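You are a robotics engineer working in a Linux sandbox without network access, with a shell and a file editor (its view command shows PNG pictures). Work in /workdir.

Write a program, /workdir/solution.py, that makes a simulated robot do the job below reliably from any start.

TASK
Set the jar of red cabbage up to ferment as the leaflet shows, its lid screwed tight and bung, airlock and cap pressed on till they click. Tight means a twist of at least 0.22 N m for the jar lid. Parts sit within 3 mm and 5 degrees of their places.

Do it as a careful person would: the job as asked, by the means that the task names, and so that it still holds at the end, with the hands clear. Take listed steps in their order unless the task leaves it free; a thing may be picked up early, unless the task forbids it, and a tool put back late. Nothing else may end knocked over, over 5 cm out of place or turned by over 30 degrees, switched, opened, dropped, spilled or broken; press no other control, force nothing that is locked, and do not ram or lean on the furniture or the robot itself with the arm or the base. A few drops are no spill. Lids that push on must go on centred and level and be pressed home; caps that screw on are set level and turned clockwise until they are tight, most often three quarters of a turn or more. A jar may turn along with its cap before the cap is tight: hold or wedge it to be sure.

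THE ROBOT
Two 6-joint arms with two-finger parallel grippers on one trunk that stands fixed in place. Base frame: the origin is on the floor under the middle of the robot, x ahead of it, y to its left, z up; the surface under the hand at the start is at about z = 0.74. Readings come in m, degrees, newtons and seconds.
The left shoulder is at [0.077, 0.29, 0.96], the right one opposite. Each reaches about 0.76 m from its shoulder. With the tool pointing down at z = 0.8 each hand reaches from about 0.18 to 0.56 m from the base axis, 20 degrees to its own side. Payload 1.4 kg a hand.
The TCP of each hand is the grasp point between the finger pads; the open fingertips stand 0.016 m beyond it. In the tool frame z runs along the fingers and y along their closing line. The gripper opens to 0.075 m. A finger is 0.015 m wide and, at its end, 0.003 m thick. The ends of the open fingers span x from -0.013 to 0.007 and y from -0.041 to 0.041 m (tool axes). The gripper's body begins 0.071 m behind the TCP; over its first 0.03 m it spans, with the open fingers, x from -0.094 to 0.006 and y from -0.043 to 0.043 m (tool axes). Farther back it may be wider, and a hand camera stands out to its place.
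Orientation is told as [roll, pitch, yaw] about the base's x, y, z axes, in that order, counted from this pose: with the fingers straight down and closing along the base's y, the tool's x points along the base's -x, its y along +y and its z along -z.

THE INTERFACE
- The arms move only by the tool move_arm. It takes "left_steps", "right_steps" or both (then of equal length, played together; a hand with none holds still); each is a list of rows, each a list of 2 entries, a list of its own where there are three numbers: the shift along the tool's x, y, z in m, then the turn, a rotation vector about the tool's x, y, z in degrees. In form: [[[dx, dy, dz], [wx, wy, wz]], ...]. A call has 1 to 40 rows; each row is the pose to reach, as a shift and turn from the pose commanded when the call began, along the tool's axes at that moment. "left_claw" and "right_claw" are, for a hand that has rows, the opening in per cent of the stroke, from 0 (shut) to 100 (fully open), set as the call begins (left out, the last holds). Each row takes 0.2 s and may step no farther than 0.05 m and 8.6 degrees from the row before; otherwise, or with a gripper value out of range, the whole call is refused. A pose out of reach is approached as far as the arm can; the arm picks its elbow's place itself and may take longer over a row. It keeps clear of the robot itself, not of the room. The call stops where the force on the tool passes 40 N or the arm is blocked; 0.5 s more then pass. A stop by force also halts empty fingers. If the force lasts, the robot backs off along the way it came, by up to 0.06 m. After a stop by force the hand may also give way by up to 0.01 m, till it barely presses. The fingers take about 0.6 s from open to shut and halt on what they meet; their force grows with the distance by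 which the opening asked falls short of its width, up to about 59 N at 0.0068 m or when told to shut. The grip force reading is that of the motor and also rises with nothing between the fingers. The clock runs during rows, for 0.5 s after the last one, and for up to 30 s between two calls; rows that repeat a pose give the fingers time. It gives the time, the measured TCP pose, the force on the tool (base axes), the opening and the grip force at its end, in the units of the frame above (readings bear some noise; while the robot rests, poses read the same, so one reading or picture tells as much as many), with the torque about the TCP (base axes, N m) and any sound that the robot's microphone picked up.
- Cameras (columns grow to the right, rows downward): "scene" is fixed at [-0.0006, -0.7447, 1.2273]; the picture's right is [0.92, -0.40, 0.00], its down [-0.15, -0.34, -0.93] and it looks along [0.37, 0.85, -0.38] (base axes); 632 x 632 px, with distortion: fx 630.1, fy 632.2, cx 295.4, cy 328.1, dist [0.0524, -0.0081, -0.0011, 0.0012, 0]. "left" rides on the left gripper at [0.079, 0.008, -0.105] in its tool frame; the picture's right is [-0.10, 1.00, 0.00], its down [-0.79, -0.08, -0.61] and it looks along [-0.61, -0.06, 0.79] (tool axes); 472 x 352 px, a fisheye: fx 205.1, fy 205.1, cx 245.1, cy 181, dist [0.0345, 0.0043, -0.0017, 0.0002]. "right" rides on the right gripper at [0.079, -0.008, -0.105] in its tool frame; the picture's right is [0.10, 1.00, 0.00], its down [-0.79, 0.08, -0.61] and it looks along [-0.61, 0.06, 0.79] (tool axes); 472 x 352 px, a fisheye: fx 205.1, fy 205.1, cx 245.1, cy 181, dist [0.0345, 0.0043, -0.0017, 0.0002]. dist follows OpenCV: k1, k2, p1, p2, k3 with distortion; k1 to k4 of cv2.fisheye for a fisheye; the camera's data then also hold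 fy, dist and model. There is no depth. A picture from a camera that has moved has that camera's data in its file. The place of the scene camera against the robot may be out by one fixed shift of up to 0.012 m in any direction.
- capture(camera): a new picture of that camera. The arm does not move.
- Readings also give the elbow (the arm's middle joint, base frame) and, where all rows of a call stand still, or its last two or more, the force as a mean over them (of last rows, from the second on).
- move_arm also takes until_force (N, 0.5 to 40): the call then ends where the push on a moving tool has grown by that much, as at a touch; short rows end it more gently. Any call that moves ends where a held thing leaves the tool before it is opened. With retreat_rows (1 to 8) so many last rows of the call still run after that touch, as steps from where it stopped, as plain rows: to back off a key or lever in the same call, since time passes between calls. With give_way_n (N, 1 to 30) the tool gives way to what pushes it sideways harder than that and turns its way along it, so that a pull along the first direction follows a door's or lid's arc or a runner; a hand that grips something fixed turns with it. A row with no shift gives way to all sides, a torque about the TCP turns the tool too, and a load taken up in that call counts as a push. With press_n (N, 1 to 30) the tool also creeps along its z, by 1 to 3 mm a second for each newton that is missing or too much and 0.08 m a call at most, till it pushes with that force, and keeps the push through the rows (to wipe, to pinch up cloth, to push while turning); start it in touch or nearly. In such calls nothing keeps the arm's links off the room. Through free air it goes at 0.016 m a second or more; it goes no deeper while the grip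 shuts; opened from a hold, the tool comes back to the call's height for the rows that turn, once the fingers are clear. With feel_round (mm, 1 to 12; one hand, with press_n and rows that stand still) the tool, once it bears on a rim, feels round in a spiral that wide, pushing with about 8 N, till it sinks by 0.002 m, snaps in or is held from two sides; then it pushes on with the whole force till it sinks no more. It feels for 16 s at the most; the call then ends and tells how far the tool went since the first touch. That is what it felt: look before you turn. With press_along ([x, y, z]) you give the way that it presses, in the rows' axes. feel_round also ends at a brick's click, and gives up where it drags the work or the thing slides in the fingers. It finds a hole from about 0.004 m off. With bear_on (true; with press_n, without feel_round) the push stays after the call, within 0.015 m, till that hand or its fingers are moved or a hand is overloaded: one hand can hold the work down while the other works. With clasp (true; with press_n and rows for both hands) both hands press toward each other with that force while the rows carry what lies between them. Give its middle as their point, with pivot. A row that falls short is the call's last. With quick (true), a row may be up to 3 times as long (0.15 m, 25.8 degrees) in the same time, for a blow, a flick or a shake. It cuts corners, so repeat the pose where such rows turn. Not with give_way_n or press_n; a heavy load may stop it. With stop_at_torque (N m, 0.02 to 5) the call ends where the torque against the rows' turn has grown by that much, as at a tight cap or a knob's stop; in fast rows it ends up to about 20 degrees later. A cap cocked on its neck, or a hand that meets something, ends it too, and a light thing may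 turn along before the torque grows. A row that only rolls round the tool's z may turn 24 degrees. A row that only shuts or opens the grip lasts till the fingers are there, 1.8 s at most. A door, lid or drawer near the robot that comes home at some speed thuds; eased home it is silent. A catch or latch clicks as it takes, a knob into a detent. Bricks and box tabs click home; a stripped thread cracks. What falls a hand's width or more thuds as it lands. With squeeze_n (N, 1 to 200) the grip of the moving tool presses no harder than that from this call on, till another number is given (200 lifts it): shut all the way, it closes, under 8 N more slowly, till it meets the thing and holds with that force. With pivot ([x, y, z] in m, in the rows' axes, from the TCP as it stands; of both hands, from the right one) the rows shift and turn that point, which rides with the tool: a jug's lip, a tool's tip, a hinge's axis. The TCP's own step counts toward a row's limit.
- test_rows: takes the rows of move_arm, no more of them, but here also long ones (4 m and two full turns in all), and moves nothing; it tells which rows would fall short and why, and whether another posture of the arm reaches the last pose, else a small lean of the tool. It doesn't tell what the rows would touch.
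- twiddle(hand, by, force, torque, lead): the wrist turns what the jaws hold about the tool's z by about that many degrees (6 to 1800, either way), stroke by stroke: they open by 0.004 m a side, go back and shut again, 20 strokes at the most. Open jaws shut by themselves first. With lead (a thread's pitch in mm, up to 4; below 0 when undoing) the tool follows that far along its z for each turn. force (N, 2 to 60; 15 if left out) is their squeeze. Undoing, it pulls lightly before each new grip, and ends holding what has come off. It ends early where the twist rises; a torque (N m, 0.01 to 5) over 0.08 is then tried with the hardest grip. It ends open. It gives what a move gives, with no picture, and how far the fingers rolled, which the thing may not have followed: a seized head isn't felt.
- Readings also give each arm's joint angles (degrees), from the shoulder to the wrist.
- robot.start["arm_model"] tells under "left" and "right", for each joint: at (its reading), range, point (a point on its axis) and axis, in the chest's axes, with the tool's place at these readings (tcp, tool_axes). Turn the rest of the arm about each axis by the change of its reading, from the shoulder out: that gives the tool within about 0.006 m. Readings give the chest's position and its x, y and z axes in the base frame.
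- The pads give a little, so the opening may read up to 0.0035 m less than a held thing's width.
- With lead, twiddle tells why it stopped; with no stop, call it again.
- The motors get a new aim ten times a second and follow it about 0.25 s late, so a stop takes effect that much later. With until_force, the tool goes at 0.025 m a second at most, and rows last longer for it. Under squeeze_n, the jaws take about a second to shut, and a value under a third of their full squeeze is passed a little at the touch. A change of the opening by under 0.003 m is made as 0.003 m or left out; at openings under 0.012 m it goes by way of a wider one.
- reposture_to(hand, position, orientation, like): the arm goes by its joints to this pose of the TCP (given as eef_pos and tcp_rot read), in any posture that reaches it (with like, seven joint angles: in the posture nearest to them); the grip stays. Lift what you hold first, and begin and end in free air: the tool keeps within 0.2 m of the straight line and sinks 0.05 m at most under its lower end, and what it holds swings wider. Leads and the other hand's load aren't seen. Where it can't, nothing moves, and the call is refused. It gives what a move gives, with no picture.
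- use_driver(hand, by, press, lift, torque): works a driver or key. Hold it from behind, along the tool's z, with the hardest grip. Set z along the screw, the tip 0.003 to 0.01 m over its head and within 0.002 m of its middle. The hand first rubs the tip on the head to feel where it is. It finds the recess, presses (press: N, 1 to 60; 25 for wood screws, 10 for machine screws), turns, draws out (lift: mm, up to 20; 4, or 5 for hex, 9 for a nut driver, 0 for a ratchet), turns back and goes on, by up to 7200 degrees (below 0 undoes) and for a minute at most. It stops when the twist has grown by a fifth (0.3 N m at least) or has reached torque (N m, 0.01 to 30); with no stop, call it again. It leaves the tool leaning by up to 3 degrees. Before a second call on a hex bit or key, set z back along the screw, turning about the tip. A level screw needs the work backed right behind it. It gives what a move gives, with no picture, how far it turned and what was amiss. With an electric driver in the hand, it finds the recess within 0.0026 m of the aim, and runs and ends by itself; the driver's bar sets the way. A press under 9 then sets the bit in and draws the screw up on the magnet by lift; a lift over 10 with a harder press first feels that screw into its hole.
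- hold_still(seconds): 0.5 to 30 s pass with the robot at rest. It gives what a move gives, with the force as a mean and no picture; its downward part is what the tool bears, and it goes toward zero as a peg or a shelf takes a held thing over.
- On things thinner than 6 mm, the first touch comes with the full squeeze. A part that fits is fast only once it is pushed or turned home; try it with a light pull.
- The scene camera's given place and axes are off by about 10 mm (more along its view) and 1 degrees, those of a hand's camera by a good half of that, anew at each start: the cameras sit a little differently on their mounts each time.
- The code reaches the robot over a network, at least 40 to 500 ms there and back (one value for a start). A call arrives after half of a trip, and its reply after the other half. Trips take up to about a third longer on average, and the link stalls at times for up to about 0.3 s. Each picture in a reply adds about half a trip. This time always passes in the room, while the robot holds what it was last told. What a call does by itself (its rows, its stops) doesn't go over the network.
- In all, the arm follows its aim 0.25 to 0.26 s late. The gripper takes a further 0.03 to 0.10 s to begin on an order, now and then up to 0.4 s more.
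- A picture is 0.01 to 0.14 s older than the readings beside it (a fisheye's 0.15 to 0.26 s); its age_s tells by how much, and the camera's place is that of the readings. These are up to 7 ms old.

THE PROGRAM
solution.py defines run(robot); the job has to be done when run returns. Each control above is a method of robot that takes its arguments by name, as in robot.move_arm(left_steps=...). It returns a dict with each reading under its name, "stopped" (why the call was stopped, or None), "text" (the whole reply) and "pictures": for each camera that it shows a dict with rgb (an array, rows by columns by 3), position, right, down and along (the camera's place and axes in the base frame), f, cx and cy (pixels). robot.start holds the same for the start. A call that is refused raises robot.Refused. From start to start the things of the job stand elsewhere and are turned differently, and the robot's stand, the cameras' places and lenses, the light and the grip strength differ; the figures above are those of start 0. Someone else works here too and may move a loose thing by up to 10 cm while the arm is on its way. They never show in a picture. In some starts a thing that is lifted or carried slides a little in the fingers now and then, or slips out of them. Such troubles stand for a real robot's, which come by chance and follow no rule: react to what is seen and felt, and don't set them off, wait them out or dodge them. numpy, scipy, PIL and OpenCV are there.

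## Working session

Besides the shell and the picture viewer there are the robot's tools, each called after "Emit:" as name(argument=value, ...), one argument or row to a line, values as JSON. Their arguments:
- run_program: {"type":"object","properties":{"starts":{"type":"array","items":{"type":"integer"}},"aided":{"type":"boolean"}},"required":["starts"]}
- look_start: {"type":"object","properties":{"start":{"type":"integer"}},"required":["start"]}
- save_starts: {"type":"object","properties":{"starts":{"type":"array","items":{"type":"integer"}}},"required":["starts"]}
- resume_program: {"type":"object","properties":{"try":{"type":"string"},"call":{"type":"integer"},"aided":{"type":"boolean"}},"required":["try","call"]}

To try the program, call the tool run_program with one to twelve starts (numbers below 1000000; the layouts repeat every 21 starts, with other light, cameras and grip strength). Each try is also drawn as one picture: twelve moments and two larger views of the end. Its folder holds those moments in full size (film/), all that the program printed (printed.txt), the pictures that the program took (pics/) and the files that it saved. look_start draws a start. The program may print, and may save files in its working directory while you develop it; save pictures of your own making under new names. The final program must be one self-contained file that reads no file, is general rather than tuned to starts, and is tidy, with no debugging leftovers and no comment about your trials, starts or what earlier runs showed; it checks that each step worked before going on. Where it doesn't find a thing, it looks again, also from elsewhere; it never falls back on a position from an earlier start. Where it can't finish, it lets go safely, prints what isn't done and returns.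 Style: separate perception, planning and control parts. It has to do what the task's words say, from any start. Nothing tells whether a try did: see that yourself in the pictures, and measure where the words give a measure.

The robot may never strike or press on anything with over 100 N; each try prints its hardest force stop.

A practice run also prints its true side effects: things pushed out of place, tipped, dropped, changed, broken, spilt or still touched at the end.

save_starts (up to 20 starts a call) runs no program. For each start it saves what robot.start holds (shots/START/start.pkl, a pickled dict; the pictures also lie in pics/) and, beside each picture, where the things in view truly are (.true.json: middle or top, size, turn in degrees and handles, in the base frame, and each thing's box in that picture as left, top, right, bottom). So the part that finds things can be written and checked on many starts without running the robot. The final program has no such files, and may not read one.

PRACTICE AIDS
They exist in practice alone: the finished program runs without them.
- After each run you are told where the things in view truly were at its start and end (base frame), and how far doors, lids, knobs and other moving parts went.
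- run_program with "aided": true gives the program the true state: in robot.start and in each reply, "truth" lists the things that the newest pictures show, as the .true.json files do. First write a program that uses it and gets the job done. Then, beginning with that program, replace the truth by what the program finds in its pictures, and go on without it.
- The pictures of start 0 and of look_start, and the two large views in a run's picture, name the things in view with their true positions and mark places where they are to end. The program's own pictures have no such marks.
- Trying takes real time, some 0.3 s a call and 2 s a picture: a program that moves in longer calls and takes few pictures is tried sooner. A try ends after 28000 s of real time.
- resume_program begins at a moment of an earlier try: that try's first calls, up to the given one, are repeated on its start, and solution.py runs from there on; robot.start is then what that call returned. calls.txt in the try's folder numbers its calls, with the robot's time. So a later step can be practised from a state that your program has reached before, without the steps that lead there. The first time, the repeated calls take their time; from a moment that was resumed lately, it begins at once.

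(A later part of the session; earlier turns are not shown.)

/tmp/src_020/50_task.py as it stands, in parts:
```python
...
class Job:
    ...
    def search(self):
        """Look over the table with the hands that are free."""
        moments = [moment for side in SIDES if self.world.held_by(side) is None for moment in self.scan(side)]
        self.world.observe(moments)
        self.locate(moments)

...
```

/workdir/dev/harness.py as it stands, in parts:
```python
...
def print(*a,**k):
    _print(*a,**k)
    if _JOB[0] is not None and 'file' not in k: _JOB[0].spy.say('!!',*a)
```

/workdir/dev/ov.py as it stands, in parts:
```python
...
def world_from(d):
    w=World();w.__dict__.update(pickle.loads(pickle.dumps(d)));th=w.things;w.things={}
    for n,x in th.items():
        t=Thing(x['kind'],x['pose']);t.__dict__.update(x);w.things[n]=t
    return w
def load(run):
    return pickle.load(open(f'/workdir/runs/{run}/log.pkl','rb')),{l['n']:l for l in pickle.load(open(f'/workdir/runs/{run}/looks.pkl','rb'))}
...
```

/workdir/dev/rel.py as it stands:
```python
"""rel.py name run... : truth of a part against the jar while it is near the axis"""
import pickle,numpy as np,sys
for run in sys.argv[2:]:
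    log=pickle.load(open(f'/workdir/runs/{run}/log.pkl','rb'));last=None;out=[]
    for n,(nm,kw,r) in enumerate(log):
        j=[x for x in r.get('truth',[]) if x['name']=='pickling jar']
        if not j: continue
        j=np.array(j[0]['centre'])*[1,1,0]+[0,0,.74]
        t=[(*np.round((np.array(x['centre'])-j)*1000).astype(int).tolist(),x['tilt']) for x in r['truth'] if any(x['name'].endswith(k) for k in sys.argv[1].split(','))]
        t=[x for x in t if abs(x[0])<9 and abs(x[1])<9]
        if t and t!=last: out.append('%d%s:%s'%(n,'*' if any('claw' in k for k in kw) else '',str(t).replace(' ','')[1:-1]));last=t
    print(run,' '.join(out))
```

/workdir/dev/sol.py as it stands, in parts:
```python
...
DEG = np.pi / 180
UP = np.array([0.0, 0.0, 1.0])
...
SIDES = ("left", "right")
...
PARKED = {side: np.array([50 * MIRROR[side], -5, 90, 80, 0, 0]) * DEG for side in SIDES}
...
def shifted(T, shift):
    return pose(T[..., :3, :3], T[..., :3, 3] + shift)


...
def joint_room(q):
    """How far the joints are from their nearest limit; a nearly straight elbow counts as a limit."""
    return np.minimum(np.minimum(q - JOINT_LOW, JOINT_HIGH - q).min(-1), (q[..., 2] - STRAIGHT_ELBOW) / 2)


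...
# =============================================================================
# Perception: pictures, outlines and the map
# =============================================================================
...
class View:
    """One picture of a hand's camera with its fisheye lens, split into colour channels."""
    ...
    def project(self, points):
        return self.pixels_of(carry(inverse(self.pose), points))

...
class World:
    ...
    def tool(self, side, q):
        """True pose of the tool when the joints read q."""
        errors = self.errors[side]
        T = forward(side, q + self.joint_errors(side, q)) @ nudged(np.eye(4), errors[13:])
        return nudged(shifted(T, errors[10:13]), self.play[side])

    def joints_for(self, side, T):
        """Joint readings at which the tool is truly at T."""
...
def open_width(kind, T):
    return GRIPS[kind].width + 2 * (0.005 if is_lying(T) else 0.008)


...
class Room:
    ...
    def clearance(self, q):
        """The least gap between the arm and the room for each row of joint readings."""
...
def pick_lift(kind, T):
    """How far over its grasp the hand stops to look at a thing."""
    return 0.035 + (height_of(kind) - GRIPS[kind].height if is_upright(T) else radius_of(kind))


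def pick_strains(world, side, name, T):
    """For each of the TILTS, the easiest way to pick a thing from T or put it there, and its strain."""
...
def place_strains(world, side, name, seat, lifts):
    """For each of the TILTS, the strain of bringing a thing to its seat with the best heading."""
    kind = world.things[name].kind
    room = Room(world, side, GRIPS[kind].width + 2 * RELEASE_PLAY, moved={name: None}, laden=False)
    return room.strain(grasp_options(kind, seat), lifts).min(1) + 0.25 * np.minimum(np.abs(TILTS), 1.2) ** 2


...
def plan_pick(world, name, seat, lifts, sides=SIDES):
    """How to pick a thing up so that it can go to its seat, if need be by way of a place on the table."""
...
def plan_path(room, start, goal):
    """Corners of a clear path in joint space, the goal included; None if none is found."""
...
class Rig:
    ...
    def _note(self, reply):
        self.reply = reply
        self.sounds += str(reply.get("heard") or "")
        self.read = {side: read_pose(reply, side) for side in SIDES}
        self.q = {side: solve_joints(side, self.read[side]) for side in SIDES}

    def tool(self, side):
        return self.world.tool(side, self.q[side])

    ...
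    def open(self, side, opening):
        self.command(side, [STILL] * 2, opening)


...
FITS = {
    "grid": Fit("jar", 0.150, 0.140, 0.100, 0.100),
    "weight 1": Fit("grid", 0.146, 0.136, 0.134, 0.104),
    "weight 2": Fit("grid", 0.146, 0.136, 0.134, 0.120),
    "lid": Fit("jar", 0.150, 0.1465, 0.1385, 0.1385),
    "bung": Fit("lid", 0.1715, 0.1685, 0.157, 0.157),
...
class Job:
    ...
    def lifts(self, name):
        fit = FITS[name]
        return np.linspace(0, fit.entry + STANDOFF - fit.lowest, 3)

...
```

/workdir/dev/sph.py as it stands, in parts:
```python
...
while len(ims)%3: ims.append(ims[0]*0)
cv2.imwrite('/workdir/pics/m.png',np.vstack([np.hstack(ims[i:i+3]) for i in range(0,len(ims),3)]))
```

```bash
cd /workdir && awk '/-- enter weight 2/,/checkpoint weight2/' runs/034_start54/trace.txt | cut -c1-200 | grep -v "capture"; python3 dev/rel.py weight,grid 034_start54 | cut -c1-3000; grep "check float" runs/0{28,34}*/trace.txt | cut -c1-200
```

```text
-- enter weight 2
#110 t167 move l n4 d[ 6.8  0.6 16.3]  -> p[511.5  86.6 902.8] F[-0.7  0.2 -0.6] M[0.0, 0.02, 0.02] w51.7 g26  
#111 t168 move l n3 d[-1.  -0.   0.3]  -> p[513.9  86.2 904. ] F[-2.   0.9 -1.1] M[0.0, 0.01, 0.01] w51.7 g26  
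#112 t169 move l n3 d[ 0.4 -0.3  0.2]  -> p[513.5  85.7 903.2] F[-0.7  0.6 -0.8] M[0.01, -0.04, 0.01] w51.7 g26  
   seen l.cab:63/164 l.jar:20/62 l.grid:77/154 l.w1:107/128 l.w2:118/127 l.float:44/44 l.cap:71/71 l.airlock:18/26 r.cab:59/147 r.jar:50/87 r.grid:62/166 r.w1:52/54 r.w2:67/69 r.lid:54/57 r.bung:52/52
   held weight 2 true[  1.   2. 157.] tilt0 est[  2.4   1.6 158.3] tilt0.0 err[ 1.4 -0.4  1.3] inhand [1.  0.3 6.6] sd [0.3 0.1 0.5]
#115 t171 move l n3 d[ 0.3 -0.2 -0.2]  -> p[513.5  85.7 903.2] F[-0.9  0.4 -1. ] M[0.04, -0.02, 0.01] w51.7 g26  
   seen l.cab:62/164 l.jar:19/61 l.grid:82/158 l.w1:111/128 l.w2:119/124 l.float:44/44 l.cap:71/71 l.airlock:18/26 r.cab:57/147 r.jar:50/87 r.grid:50/166 r.w1:52/54 r.w2:69/69 r.lid:57/62 r.bung:52/52
   held weight 2 true[  1.   2. 157.] tilt0 est[  2.3   1.7 158.2] tilt0.3 err[ 1.3 -0.3  1.2] inhand [1.1 0.4 6.6] sd [0.3 0.1 0.4]
#118 t173 move l n3 d[-0.  -0.1 -0.2]  -> p[513.4  84.8 903.6] F[-1.6  0.8 -0.7] M[-0.01, 0.03, 0.02] w51.7 g26  
#119 t174 move l n3 d[ 0.3  0.3 -0.1]  -> p[513.6  85.3 903.9] F[-1.8  0.8 -1. ] M[0.01, 0.04, 0.03] w51.7 g26  
   seen l.cab:58/166 l.jar:20/62 l.grid:60/158 l.w1:102/125 l.w2:117/122 l.float:44/44 l.cap:71/71 l.airlock:19/28 r.cab:55/143 r.jar:49/87 r.grid:34/169 r.w1:51/54 r.w2:68/68 r.lid:58/62 r.bung:52/52
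   held weight 2 true[  2.   2. 158.] tilt1 est[  2.9   1.7 158.8] tilt0.4 err[ 0.9 -0.3  0.8] inhand [1.1 0.4 6.6] sd [0.3 0.1 0.4]
#122 t176 move l n3 d[ 0.5 -0.7 -0.2]  -> p[513.3  84.3 904. ] F[-0.6  0.4 -0.8] M[-0.01, 0.04, 0.01] w51.7 g26  
#123 t177 move l n3 d[ 0.5  0.2 -0.1]  -> p[512.6  85.  901.6] F[ 1.6 -0.5 -0.8] M[-0.02, -0.02, 0.02] w51.7 g26  
   seen l.cab:58/176 l.jar:24/64 l.grid:78/158 l.w1:94/122 l.w2:110/118 l.float:44/44 l.cap:71/71 l.airlock:16/20 r.cab:56/147 r.jar:48/87 r.grid:40/166 r.w1:49/53 r.w2:66/68 r.lid:54/57 r.bung:52/52 
   held weight 2 true[  1.   2. 156.] tilt1 est[  1.9   2.1 156.4] tilt0.8 err[0.9 0.1 0.4] inhand [1.1 0.3 6.5] sd [0.3 0.1 0.4]
#126 t180 move l n7 d[ 7.6 -0.5 13.1]  -> p[511.9  83.7 888.3] F[-0.1  0.   0.1] M[0.03, 0.01, -0.04] w51.7 g26  
   seen l.cab:54/174 l.jar:31/70 l.grid:46/137 l.w1:90/107 l.w2:79/97 l.float:46/46 l.cap:76/76 r.cab:61/147 r.jar:51/87 r.grid:26/154 r.w1:32/34 r.w2:43/44 r.lid:57/59 r.bung:52/52 r.cap:60/60 r.airl
   held weight 2 true[  0.   1. 143.] tilt0 est[  1.1   1.2 143.7] tilt0.5 err[1.1 0.2 0.7] inhand [1.1 0.3 6.4] sd [0.3 0.1 0.4]
#129 t182 move l n4 d[4.3 0.3 7.1]  -> p[512.5  83.9 879.8] F[ 0.2  0.1 -0.1] M[-0.02, 0.0, 0.0] w51.7 g26  
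#130 t183 move l n3 d[-0.6 -3.   0.6]  -> p[512.2  82.5 878.6] F[-1.5  1.5 -0.8] M[0.04, -0.01, -0.01] w51.7 g26  
#131 t184 move l n3 d[-0.4 -0.8 -0.3]  -> p[512.   82.2 878.9] F[ 0.5  0.6 -1.1] M[0.01, 0.02, -0.03] w51.7 g26  
#132 t185 move l n3 d[-0.4 -0.6 -0.1]  -> p[512.   82.4 879.1] F[ 1.8 -0.3 -0.9] M[0.0, 0.02, -0.02] w51.7 g26  
#133 t186 move l n3 d[-0.4 -0.7 -0. ]  -> p[512.   81.8 878.8] F[-0.5  0.9 -0.4] M[0.06, 0.02, -0.03] w51.7 g27  
#134 t188 move l n3 d[-0.3 -0.5 -0.2]  -> p[512.   81.7 878.9] F[-0.7  1.  -0.7] M[0.03, -0.04, 0.01] w51.7 g26  
   seen l.cab:54/174 l.jar:46/86 l.grid:13/161 l.w1:73/91 l.w2:41/83 l.float:47/47 l.cap:76/76 r.cab:54/147 r.jar:49/87 r.grid:38/153 r.w1:24/24 r.w2:33/33 r.lid:56/58 r.bung:53/53 r.cap:60/60 r.airlo
   held weight 2 true[  1.   0. 133.] tilt1 est[  1.8  -0.1 133.1] tilt0.5 err[ 0.8 -0.1  0.1] inhand [0.9 0.3 6.5] sd [0.3 0.1 0.4]
#137 t189 move l n3 d[-0.4 -1.3 -1.1]  -> p[511.2  80.3 879.8] F[ 1.5  0.1 -0.6] M[-0.02, 0.04, -0.01] w51.7 g26  
   seen l.cab:60/174 l.jar:39/82 l.grid:29/159 l.w1:71/93 l.w2:44/77 l.float:47/47 l.cap:76/76 r.cab:57/147 r.jar:47/87 r.grid:17/154 r.w1:25/25 r.w2:34/34 r.lid:56/58 r.bung:53/53 r.cap:61/62 r.airlo
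   held weight 2 true[  0.  -2. 134.] tilt0 est[  1.8  -1.1 133.8] tilt0.5 err[ 1.8  0.9 -0.2] inhand [0.8 0.3 6.7] sd [0.4 0.1 0.5]
#140 t191 move l n3 d[ 0.  -0.5 -0.4]  -> p[510.9  79.4 880.1] F[ 2.1 -0.8 -0.9] M[0.03, 0.0, 0.01] w51.7 g26  
   seen l.cab:56/175 l.jar:38/77 l.grid:16/158 l.w1:72/95 l.w2:49/81 l.float:47/47 l.cap:76/76 r.cab:49/136 r.jar:48/87 r.grid:24/154 r.w1:25/25 r.w2:34/34 r.lid:54/58 r.bung:53/53 r.cap:61/62 r.airlo
   held weight 2 true[  0.  -2. 134.] tilt0 est[  1.6  -1.5 134.2] tilt0.3 err[1.6 0.5 0.2] inhand [0.7 0.3 6.9] sd [0.4 0.1 0.5]
#143 t193 move l n3 d[-0.1 -0.3 -0.5]  -> p[510.3  78.5 880.9] F[ 2.5 -1.  -0.8] M[0.02, 0.02, 0.0] w51.7 g26  
#144 t194 move l n3 d[0.1 0.5 0. ]  -> p[510.5  78.6 880.5] F[ 1.2 -0.5 -0.8] M[0.02, 0.03, 0.02] w51.7 g26  
#145 t195 move l n3 d[ 0.1  0.4 -0.2]  -> p[511.2  78.6 883.2] F[-1.4  0.6 -1.3] M[0.01, 0.0, 0.0] w51.7 g26  
#146 t196 move l n3 d[1.1 0.3 0.8]  -> p[510.7  79.  882. ] F[ 1.  -0.2 -0.6] M[0.06, -0.02, -0.02] w51.7 g26  
   seen l.cab:43/176 l.jar:35/75 l.grid:29/149 l.w1:89/97 l.w2:64/87 l.float:47/47 l.cap:77/77 r.cab:50/142 r.jar:49/87 r.grid:17/154 r.w1:25/27 r.w2:36/36 r.lid:55/62 r.bung:53/53 r.cap:60/60 r.airlo
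   held weight 2 true[ -1.  -4. 136.] tilt0 est[  0.6  -1.6 136.5] tilt0.3 err[1.6 2.4 0.5] inhand [0.9 0.3 6.9] sd [0.3 0.1 0.5]
#149 t198 move l n2 d[0. 0. 0.] {'left_claw': 80.0} -> p[511.3  78.2 882.8] F[-1.1  0.6 -0.4] M[0.02, -0.01, -0.03] w59.8 g0  
#150 t200 move l n6 d[-22.8  -1.6 -34.5]  -> p[512.   78.5 922.4] F[ 0.4 -0.2 -0.7] M[0.0, -0.01, -0.03] w59.8 g0  
   seen l.cab:40/131 l.jar:5/47 l.grid:120/177 l.w1:64/73 l.w2:79/91 l.float:44/44 l.cap:69/69 r.cab:56/142 r.jar:48/87 r.grid:25/173 r.w1:20/21 r.w2:38/51 r.lid:56/61 r.bung:53/53 r.cap:60/60 r.airlo
   check weight 2 true[ -1.  -4. 128.] tilt0 est[  0.4  -3.4 128. ] tilt1.0 err[1.4 0.6 0. ] [('weight', np.int64(91), np.int64(79)), ('weight', np.int64(51), np.int64(38))]
===== weight 2 true[ -1.  -4. 128.] tilt0 est[  0.1  -2.2 127.9] tilt0.0 err[ 1.1  1.8 -0.1]
== checkpoint weight2 152
034_start54 34:(-1,2,191,1) 35*:(-1,1,191,1) 38:(1,-1,176,0) 41:(1,-1,162,0) 44:(0,0,125,0) 45:(0,0,124,0) 48*:(0,0,123,0) 63:(0,0,123,0),(-1,-2,175,0) 64*:(0,0,123,0),(0,-2,177,0) 67:(0,0,123,0),(1,1,158,0) 68:(0,0,123,0),(2,0,158,0) 69:(0,0,123,0),(1,1,155,0) 70:(0,0,123,0),(0,0,156,0) 71:(0,0,123,0),(1,0,156,0) 74:(1,0,123,0),(2,1,143,1) 77:(1,0,123,0),(1,1,127,0) 78:(1,0,123,0),(2,0,126,0) 79:(1,0,123,0),(2,0,125,0) 82:(1,0,123,0),(1,-1,126,0) 85:(1,0,123,0),(2,-1,126,0) 86:(1,0,123,0),(2,-1,128,0) 87:(1,0,123,0),(2,-1,127,0) 88:(1,0,123,0),(0,0,125,1) 91*:(0,2,123,0),(0,3,112,0) 106:(0,2,123,0),(0,3,112,0),(-3,3,175,0) 110:(0,2,123,0),(0,3,112,0),(-1,2,157,0) 111:(0,2,123,0),(0,3,112,0),(1,2,158,0) 112:(0,2,123,0),(0,3,112,0),(1,2,157,0) 118:(0,2,123,0),(0,3,112,0),(2,2,158,0) 119:(0,2,123,0),(0,3,112,0),(2,2,158,1) 123:(0,2,123,0),(0,3,112,0),(1,2,156,1) 126:(0,2,123,0),(0,3,112,0),(0,1,143,0) 129:(0,2,123,0),(0,3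,112,0),(1,1,134,0) 130:(0,1,123,0),(0,2,112,0),(1,0,133,1) 137:(0,-1,123,0),(0,0,112,0),(0,-2,134,0) 143:(0,-2,123,0),(-1,-1,112,0),(-1,-3,135,1) 145:(0,-3,123,0),(-1,-2,112,0),(0,-4,138,0) 146:(0,-3,123,0),(-1,-2,112,0),(-1,-4,136,0) 149*:(0,-3,123,0),(-1,-2,112,0),(-1,-4,128,0) 341:(0,-3,123,0),(0,-2,112,0),(-1,-3,128,0) 342*:(-1,-3,123,0),(-1,-2,112,0),(-1,-4,128,0) 434:(0,-3,123,0),(0,-2,112,0),(0,-4,128,0) 436:(-1,-2,124,1),(-2,-1,113,1),(-2,-3,129,1) 437*:(0,-3,123,0),(0,-3,112,0),(0,-3,128,0) 531:(-1,-3,123,0),(0,-3,112,0),(0,-3,128,0) 532*:(0,-3,123,0),(0,-3,112,0),(0,-3,128,0)
runs/028_start0/trace.txt:   check float true[ -1.   1. 216.] tilt0 est[  0.4   0.4 216.5] tilt0.2 err[ 1.4 -0.6  0.5] [('sunk float', np.int64(93), np.int64(55)), ('sunk float', np.int64(74), np.int6
runs/028_start10/trace.txt:   check float true[  1.  -3. 216.] tilt0 est[  1.3  -2.6 217.2] tilt0.7 err[0.3 0.4 1.2] [('sunk float', np.int64(74), np.int64(60)), ('sunk float', np.int64(102), np.int64
runs/028_start11/trace.txt:   check float true[  1.  -1. 216.] tilt0 est[  1.8   0.  217.2] tilt0.1 err[0.8 1.  1.2] [('sunk float', np.int64(89), np.int64(34)), ('sunk float', np.int64(74), np.int64(
runs/028_start13/trace.txt:   check float true[ -2.   0. 216.] tilt0 est[ -0.9  -0.  217.9] tilt0.3 err[ 1.1 -0.   1.9] [('sunk float', np.int64(81), np.int64(18)), ('sunk float', np.int64(74), np.int
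runs/028_start14/trace.txt:   check float true[  1.   0. 216.] tilt0 est[  1.4  -0.8 217. ] tilt0.6 err[ 0.4 -0.8  1. ] [('sunk float', np.int64(103), np.int64(75)), ('sunk float', np.int64(60), np.in
runs/034_start43/trace.txt:   check float true[  3.  -1. 216.] tilt0 est[  2.   -0.2 216.1] tilt0.6 err[-1.   0.8  0.1] [('sunk float', np.int64(103), np.int64(84)), ('sunk float', np.int64(73), np.in
runs/034_start44/trace.txt:   check float true[  1.  -2. 216.] tilt0 est[  1.1  -1.1 216.8] tilt1.1 err[0.1 0.9 0.8] [('sunk float', np.int64(113), np.int64(89)), ('sunk float', np.int64(55), np.int64
runs/034_start46/trace.txt:   check float true[  0.   0. 216.] tilt0 est[  0.5  -0.3 216.7] tilt0.9 err[ 0.5 -0.3  0.7] [('sunk float', np.int64(55), np.int64(48)), ('sunk float', np.int64(114), np.in
runs/034_start47/trace.txt:   check float true[  0.   0. 216.] tilt0 est[  0.4  -0.5 217.1] tilt0.2 err[ 0.4 -0.5  1.1] [('sunk float', np.int64(102), np.int64(78)), ('sunk float', np.int64(74), np.in
runs/034_start52/trace.txt:   check float true[  0.   0. 216.] tilt0 est[  0.1   0.3 217.5] tilt0.8 err[0.1 0.3 1.5] [('sunk float', np.int64(74), np.int64(62)), ('sunk float', np.int64(111), np.int64
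runs/034_start54/trace.txt:   check float true[  0.   0. 216.] tilt0 est[  0.3   0.4 216.6] tilt0.2 err[0.3 0.4 0.6] [('sunk float', np.int64(56), np.int64(47)), ('sunk float', np.int64(102), np.int64
runs/034_start58/trace.txt:   check float true[  0.   0. 216.] tilt0 est[  1.3  -0.2 215.5] tilt0.5 err[ 1.3 -0.2 -0.5] [('sunk float', np.int64(107), np.int64(84)), ('sunk float', np.int64(74), np.in
runs/034_start60/trace.txt:   check float true[  1.   0. 216.] tilt0 est[  1.5  -0.5 215.9] tilt0.5 err[ 0.5 -0.5 -0.1] [('sunk float', np.int64(87), np.int64(32)), ('sunk float', np.int64(74), np.int
runs/034_start61/trace.txt:   check float true[  0.  -1. 216.] tilt0 est[  1.2  -0.6 216.3] tilt0.5 err[1.2 0.4 0.3] [('sunk float', np.int64(98), np.int64(67)), ('sunk float', np.int64(55), np.int64(
```

```bash
cd /workdir && python3 - <<'EOF'
import pickle,numpy as np,re
for run in('028_start10','034_start43','028_start13'):
    log=pickle.load(open(f'runs/{run}/log.pkl','rb'));L=open(f'runs/{run}/trace.txt').read()
    seg=L[L.index('-- enter float'):L.index('checkpoint float')]
    n=int(re.search(r'#(\d+) t\d+ move . n2 .*claw',seg).group(1))
    for i in range(n-6,n+3):
        if log[i][0]!='move_arm': continue
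        tr={x['name']:x for x in log[i][2]['truth']}
        print(run,i,[(k[-5:],np.round(np.array(tr[k]['centre'])*1000).astype(int).tolist(),tr[k]['tilt']) for k in('pickling jar','airlock','airlock float','pressing grid') if k in tr])
        print('    ',re.search(r'#%d t.*'%i,seg).group(0)[:150])
EOF
```

```text
028_start10 492 [('g jar', [532, -19, 815], 0), ('rlock', [532, -19, 945], 0), ('float', [532, -18, 981], 3), (' grid', [533, -20, 863], 0)]
     #492 t827 move r n4 d[6.  0.5 4.4]  -> p[533.4 -21.8 996.9] F[0.8 0.4 0.4] M[0.02, 0.08, -0.03] w21.3 g13  
028_start10 493 [('g jar', [532, -19, 815], 0), ('rlock', [532, -19, 945], 0), ('float', [532, -18, 980], 4), (' grid', [533, -20, 863], 0)]
     #493 t828 move r n3 d[-0.  -0.   0.2]  -> p[532.9 -21.7 995.5] F[1.8 0.9 1. ] M[0.01, -0.03, 0.01] w21.3 g13  
028_start10 496 [('g jar', [532, -19, 815], 0), ('rlock', [532, -19, 945], 0), ('float', [531, -20, 956], 0), (' grid', [533, -20, 863], 0)]
     #496 t835 move r n2 d[0. 0. 0.] {'right_claw': 37.33} -> p[531.8 -22.2 995.2] F[-1.3 -1.  -0.9] M[-0.02, -0.04, -0.05] w23.5 g0  
028_start10 497 [('g jar', [532, -19, 815], 0), ('rlock', [532, -19, 945], 0), ('float', [533, -22, 956], 0), (' grid', [534, -18, 863], 0)]
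     #497 t837 move r n6 d[-30.4  -0.4 -24.6]  -> p[ 530.2  -22.9 1033.5] F[1.2 0.5 0.1] M[0.0, 0.03, 0.02] w28.4 g0  
034_start43 474 [('g jar', [519, 81, 815], 0), ('rlock', [519, 81, 945], 0), ('float', [521, 81, 982], 1), (' grid', [521, 80, 863], 0)]
     #474 t726 move l n3 d[-0.1 -0.4 -0.5]  -> p[519.7  82.9 999.2] F[ 0.1 -0.1 -0.5] M[0.0, -0.03, -0.02] w21.3 g17  
034_start43 475 [('g jar', [519, 81, 815], 0), ('rlock', [519, 81, 945], 0), ('float', [520, 81, 982], 1), (' grid', [521, 80, 863], 0)]
     #475 t727 move l n3 d[-0.  -0.1 -0.4]  -> p[ 518.9   82.9 1000. ] F[ 1.3 -0.3  0.6] M[0.0, -0.02, -0.02] w21.3 g16  
034_start43 478 [('g jar', [519, 81, 815], 0), ('rlock', [519, 81, 945], 0), ('float', [522, 80, 956], 0), (' grid', [521, 80, 863], 0)]
     #478 t729 move l n2 d[0. 0. 0.] {'left_claw': 37.33} -> p[ 518.9   82.8 1000.3] F[-0.2 -0.1 -0.2] M[0.02, -0.01, -0.02] w28.1 g0  
034_start43 479 [('g jar', [519, 81, 815], 0), ('rlock', [519, 81, 945], 0), ('float', [522, 80, 956], 0), (' grid', [521, 80, 863], 0)]
     #479 t730 move l n6 d[-32.5  -3.3 -23.7]  -> p[ 518.4   82.7 1041. ] F[-0.1  0.1 -0.9] M[0.0, 0.0, -0.01] w28.1 g0  
028_start13 459 [('g jar', [381, 49, 815], 0), ('rlock', [381, 49, 945], 0), ('float', [381, 50, 984], 1), (' grid', [381, 49, 863], 0)]
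     #459 t723 move l n3 d[-0.  -0.4  0.1]  -> p[ 378.6   44.1 1010.7] F[-0.1  0.  -0.2] M[0.02, -0.03, 0.01] w21.1 g13  
028_start13 460 [('g jar', [381, 49, 815], 0), ('rlock', [381, 49, 945], 0), ('float', [381, 48, 985], 1), (' grid', [381, 49, 863], 0)]
     #460 t724 move l n3 d[-0.2 -0.   0.3]  -> p[ 379.2   43.4 1011.1] F[-1.1  1.2 -0.9] M[0.04, -0.01, -0.03] w21.1 g14  
028_start13 463 [('g jar', [381, 49, 815], 0), ('rlock', [381, 49, 945], 0), ('float', [379, 49, 956], 0), (' grid', [381, 49, 863], 0)]
     #463 t726 move l n2 d[0. 0. 0.] {'left_claw': 37.33} -> p[ 378.8   42.9 1011.2] F[-0.1  0.2 -0. ] M[-0.01, -0.03, -0.01] w28.2 g0  
028_start13 464 [('g jar', [381, 49, 815], 0), ('rlock', [381, 49, 945], 0), ('float', [379, 49, 956], 0), (' grid', [381, 49, 863], 0)]
     #464 t728 move l n6 d[-20.4   0.6 -34.8]  -> p[ 377.9   43.7 1051.1] F[-1.4  1.2 -1.1] M[0.0, -0.03, -0.05] w28.2 g0  
```

```bash
cd /workdir && python3 - <<'EOF'
import pickle,numpy as np,re,cv2,sys
sys.path.insert(0,'dev')
from sol import *
ims=[]
for run,key in(('034_start60','-- grasp airlock'),('034_start43','-- grasp airlock'),('034_start43','-- enter float'),('034_start43','check float'),('033_start0','-- grasp float'),('034_start60','check float')):
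    log=pickle.load(open(f'runs/{run}/log.pkl','rb'));L=open(f'runs/{run}/trace.txt').read()
    i=L.index(key)
    ns=[int(x) for x in re.findall(r'#(\d+) capture',L[i:])[:2]] if key[0]=='-' else [int(x) for x in re.findall(r'#(\d+) capture',L[:i])[-2:]]
    for n in ns:
        p=list(log[n][2]['pictures'].values())[0];v=View(p)
        nm='airlock float' if 'grasp float' in key else 'airlock'
        c=[x for x in log[n][2]['truth'] if x['name']==nm]
        if not c: continue
        px=v.project(np.array(c[0]['centre'])).astype(int).clip(60,[411,291])
        ims.append(cv2.resize(p['rgb'][px[1]-60:px[1]+60,px[0]-60:px[0]+60,::-1],None,fx=4,fy=4,interpolation=cv2.INTER_CUBIC))
while len(ims)%4: ims.append(ims[0]*0)
cv2.imwrite('pics/m.png',np.vstack([np.hstack(ims[i:i+4]) for i in range(0,len(ims),4)]))
EOF
```

```text
(no output)
```

View /workdir/pics/m.png

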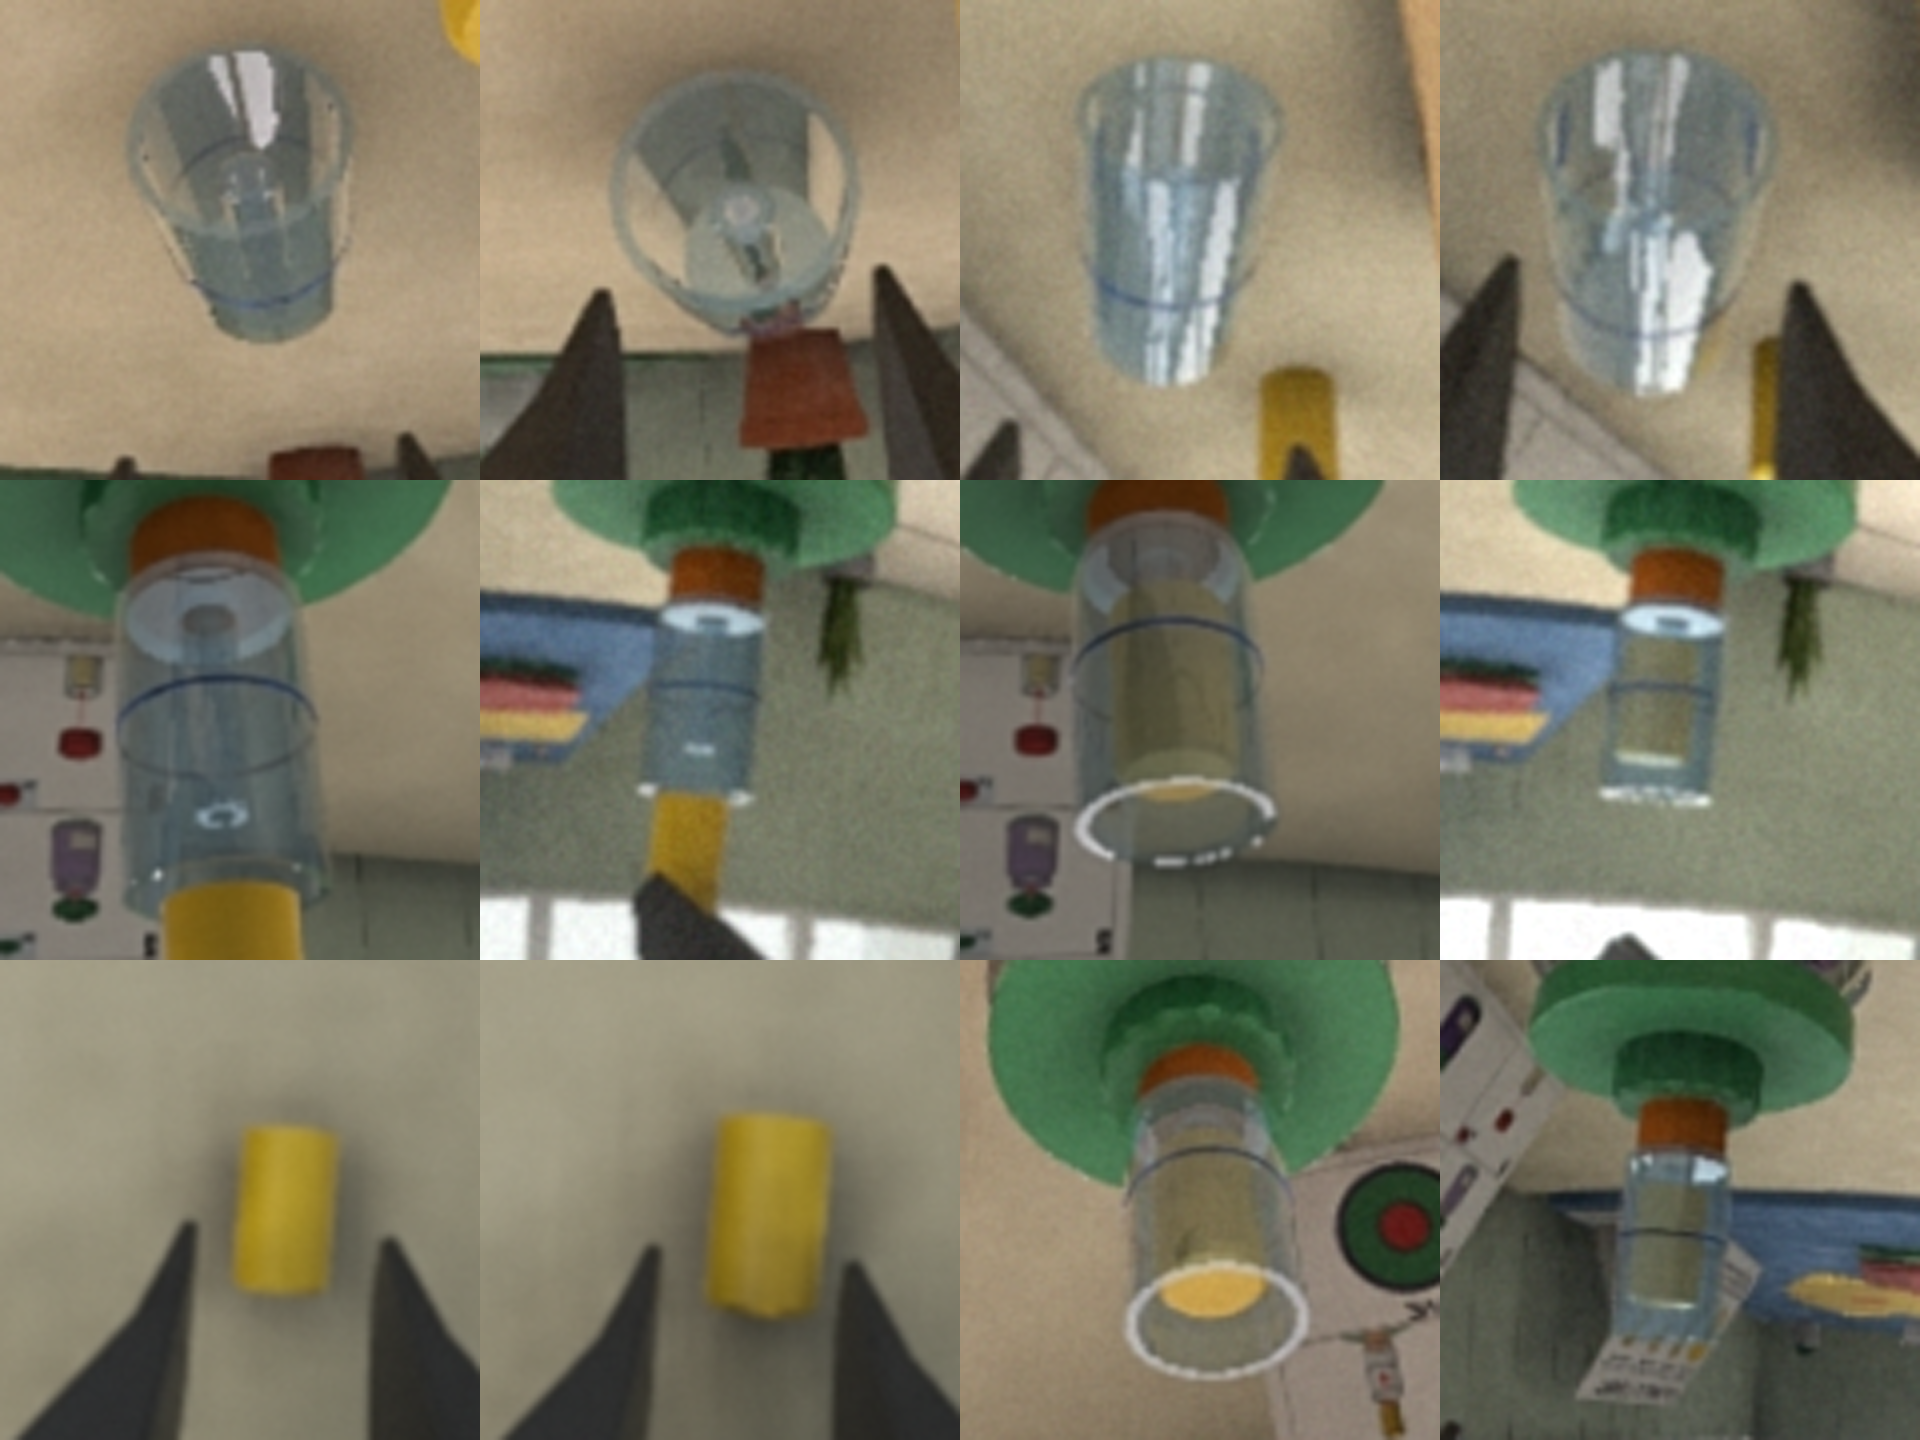

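```bash
cd /workdir && cat > dev/t_way.py <<'EOF'
import sys,time;sys.path.insert(0,'/workdir/dev')
from ov import *
import sol
class R:
    def __init__(s,st): s.start=st
def job_at(run,tag):
    st=pickle.load(open(f'/workdir/runs/{run}/state_{tag}.pkl','rb'));log=pickle.load(open(f'/workdir/runs/{run}/log.pkl','rb'))
    n=int([l for l in open(f'/workdir/runs/{run}/trace.txt') if 'checkpoint '+tag in l][0].split()[-1])
    job=Job(R(log[0][2]));job.world=job.rig.world=world_from(st['world']);job.rig.__dict__.update(st['rig']);job.__dict__.update(st['job'])
    job.rig._note([r for k,_,r in log[:n+1] if k!='capture'][-1]);return job
if __name__=='__main__':
    job=job_at('034_start57','lid');w=job.world;rig=job.rig;name='bung'
    seat=job.seat(name,FITS[name].lowest)
    for side in SIDES:
        print(side,'pick',pick_strains(w,side,name,w.things[name].pose)[1][28:46]);print(side,'place',place_strains(w,side,name,seat,job.lifts(name))[28:46])
    plan=plan_pick(w,name,seat,job.lifts(name));print(plan)
    rig.q['right']=PARKED['right'];room=rig.room('left');room.opening=open_width('bung',w.things[name].pose)
    goal=w.joints_for('left',shifted(plan.hand,UP*pick_lift('bung',w.things[name].pose)))
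    print(goal/DEG,rig.q['left']/DEG,room.clearance(np.array([rig.q['left'],goal]))*1000)
    for l in(0,.01,.02,.03,.06,.12,.2):
        q=w.joints_for('left',shifted(w.tool('left',goal),UP*l));print(l,q/DEG,joint_room(q)/DEG,room.clearance(q)*1000)
    room=rig.room('left');print(room.opening,room.clearance(np.array([rig.q['left'],goal]))*1000,plan_path(room,rig.q['left'],goal))
EOF
python3 dev/t_way.py
```

```text
left pick [ inf  inf  inf  inf  inf  inf  inf 0.65 0.23 0.3  0.32 0.56  inf  inf  inf  inf  inf  inf]
left place [ inf  inf  inf 0.33 0.17 0.18 0.2  0.22 0.24 0.27 0.3  0.33 0.36 0.4  0.43 0.42 0.41 0.41]
right pick [ inf  inf  inf  inf  inf  inf  inf  inf 0.23 0.18 0.14 0.35  inf  inf  inf  inf  inf  inf]
right place [ inf  inf  inf  inf  inf  inf  inf  inf  inf  inf  inf  inf 0.62 0.44 0.44 0.42 0.41 0.4 ]
Pick(side='left', hand=array([[-0.66,  0.5 ,  0.56,  0.61],
       [ 0.38,  0.87, -0.32,  0.04],
       [-0.64,  0.  , -0.77,  0.77],
       [ 0.  ,  0.  ,  0.  ,  1.  ]]), relay=None)
[-24.49  64.41  51.08  27.85  -3.46  -5.59] [-10.21  42.78  51.76  74.99  14.14  43.65] [24.54 18.4 ]
0 [-24.49  64.41  51.08  27.85  -3.46  -5.59] 12.539523770059123 [18.4]
0.01 [-24.49  63.75  50.06  29.53  -3.46  -5.59] 12.03232210412385 [18.35]
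0.02 [-24.49  63.18  48.87  31.29  -3.46  -5.59] 11.435480201694682 [18.33]
0.03 [-24.49  62.72  47.48  33.15  -3.46  -5.59] 10.740183313506048 [18.32]
0.06 [-24.49  62.12  41.83  39.41  -3.46  -5.59] 7.916133441439083 [18.32]
0.12 [-24.54  69.22  13.76  57.29  -3.05  -4.22] -6.119607444104381 [19.2]
0.2 [-24.54  61.46  13.76  65.06  -3.05  -4.22] -6.119607444104381 [18.34]
0.062 [24.54 18.4 ] None
```

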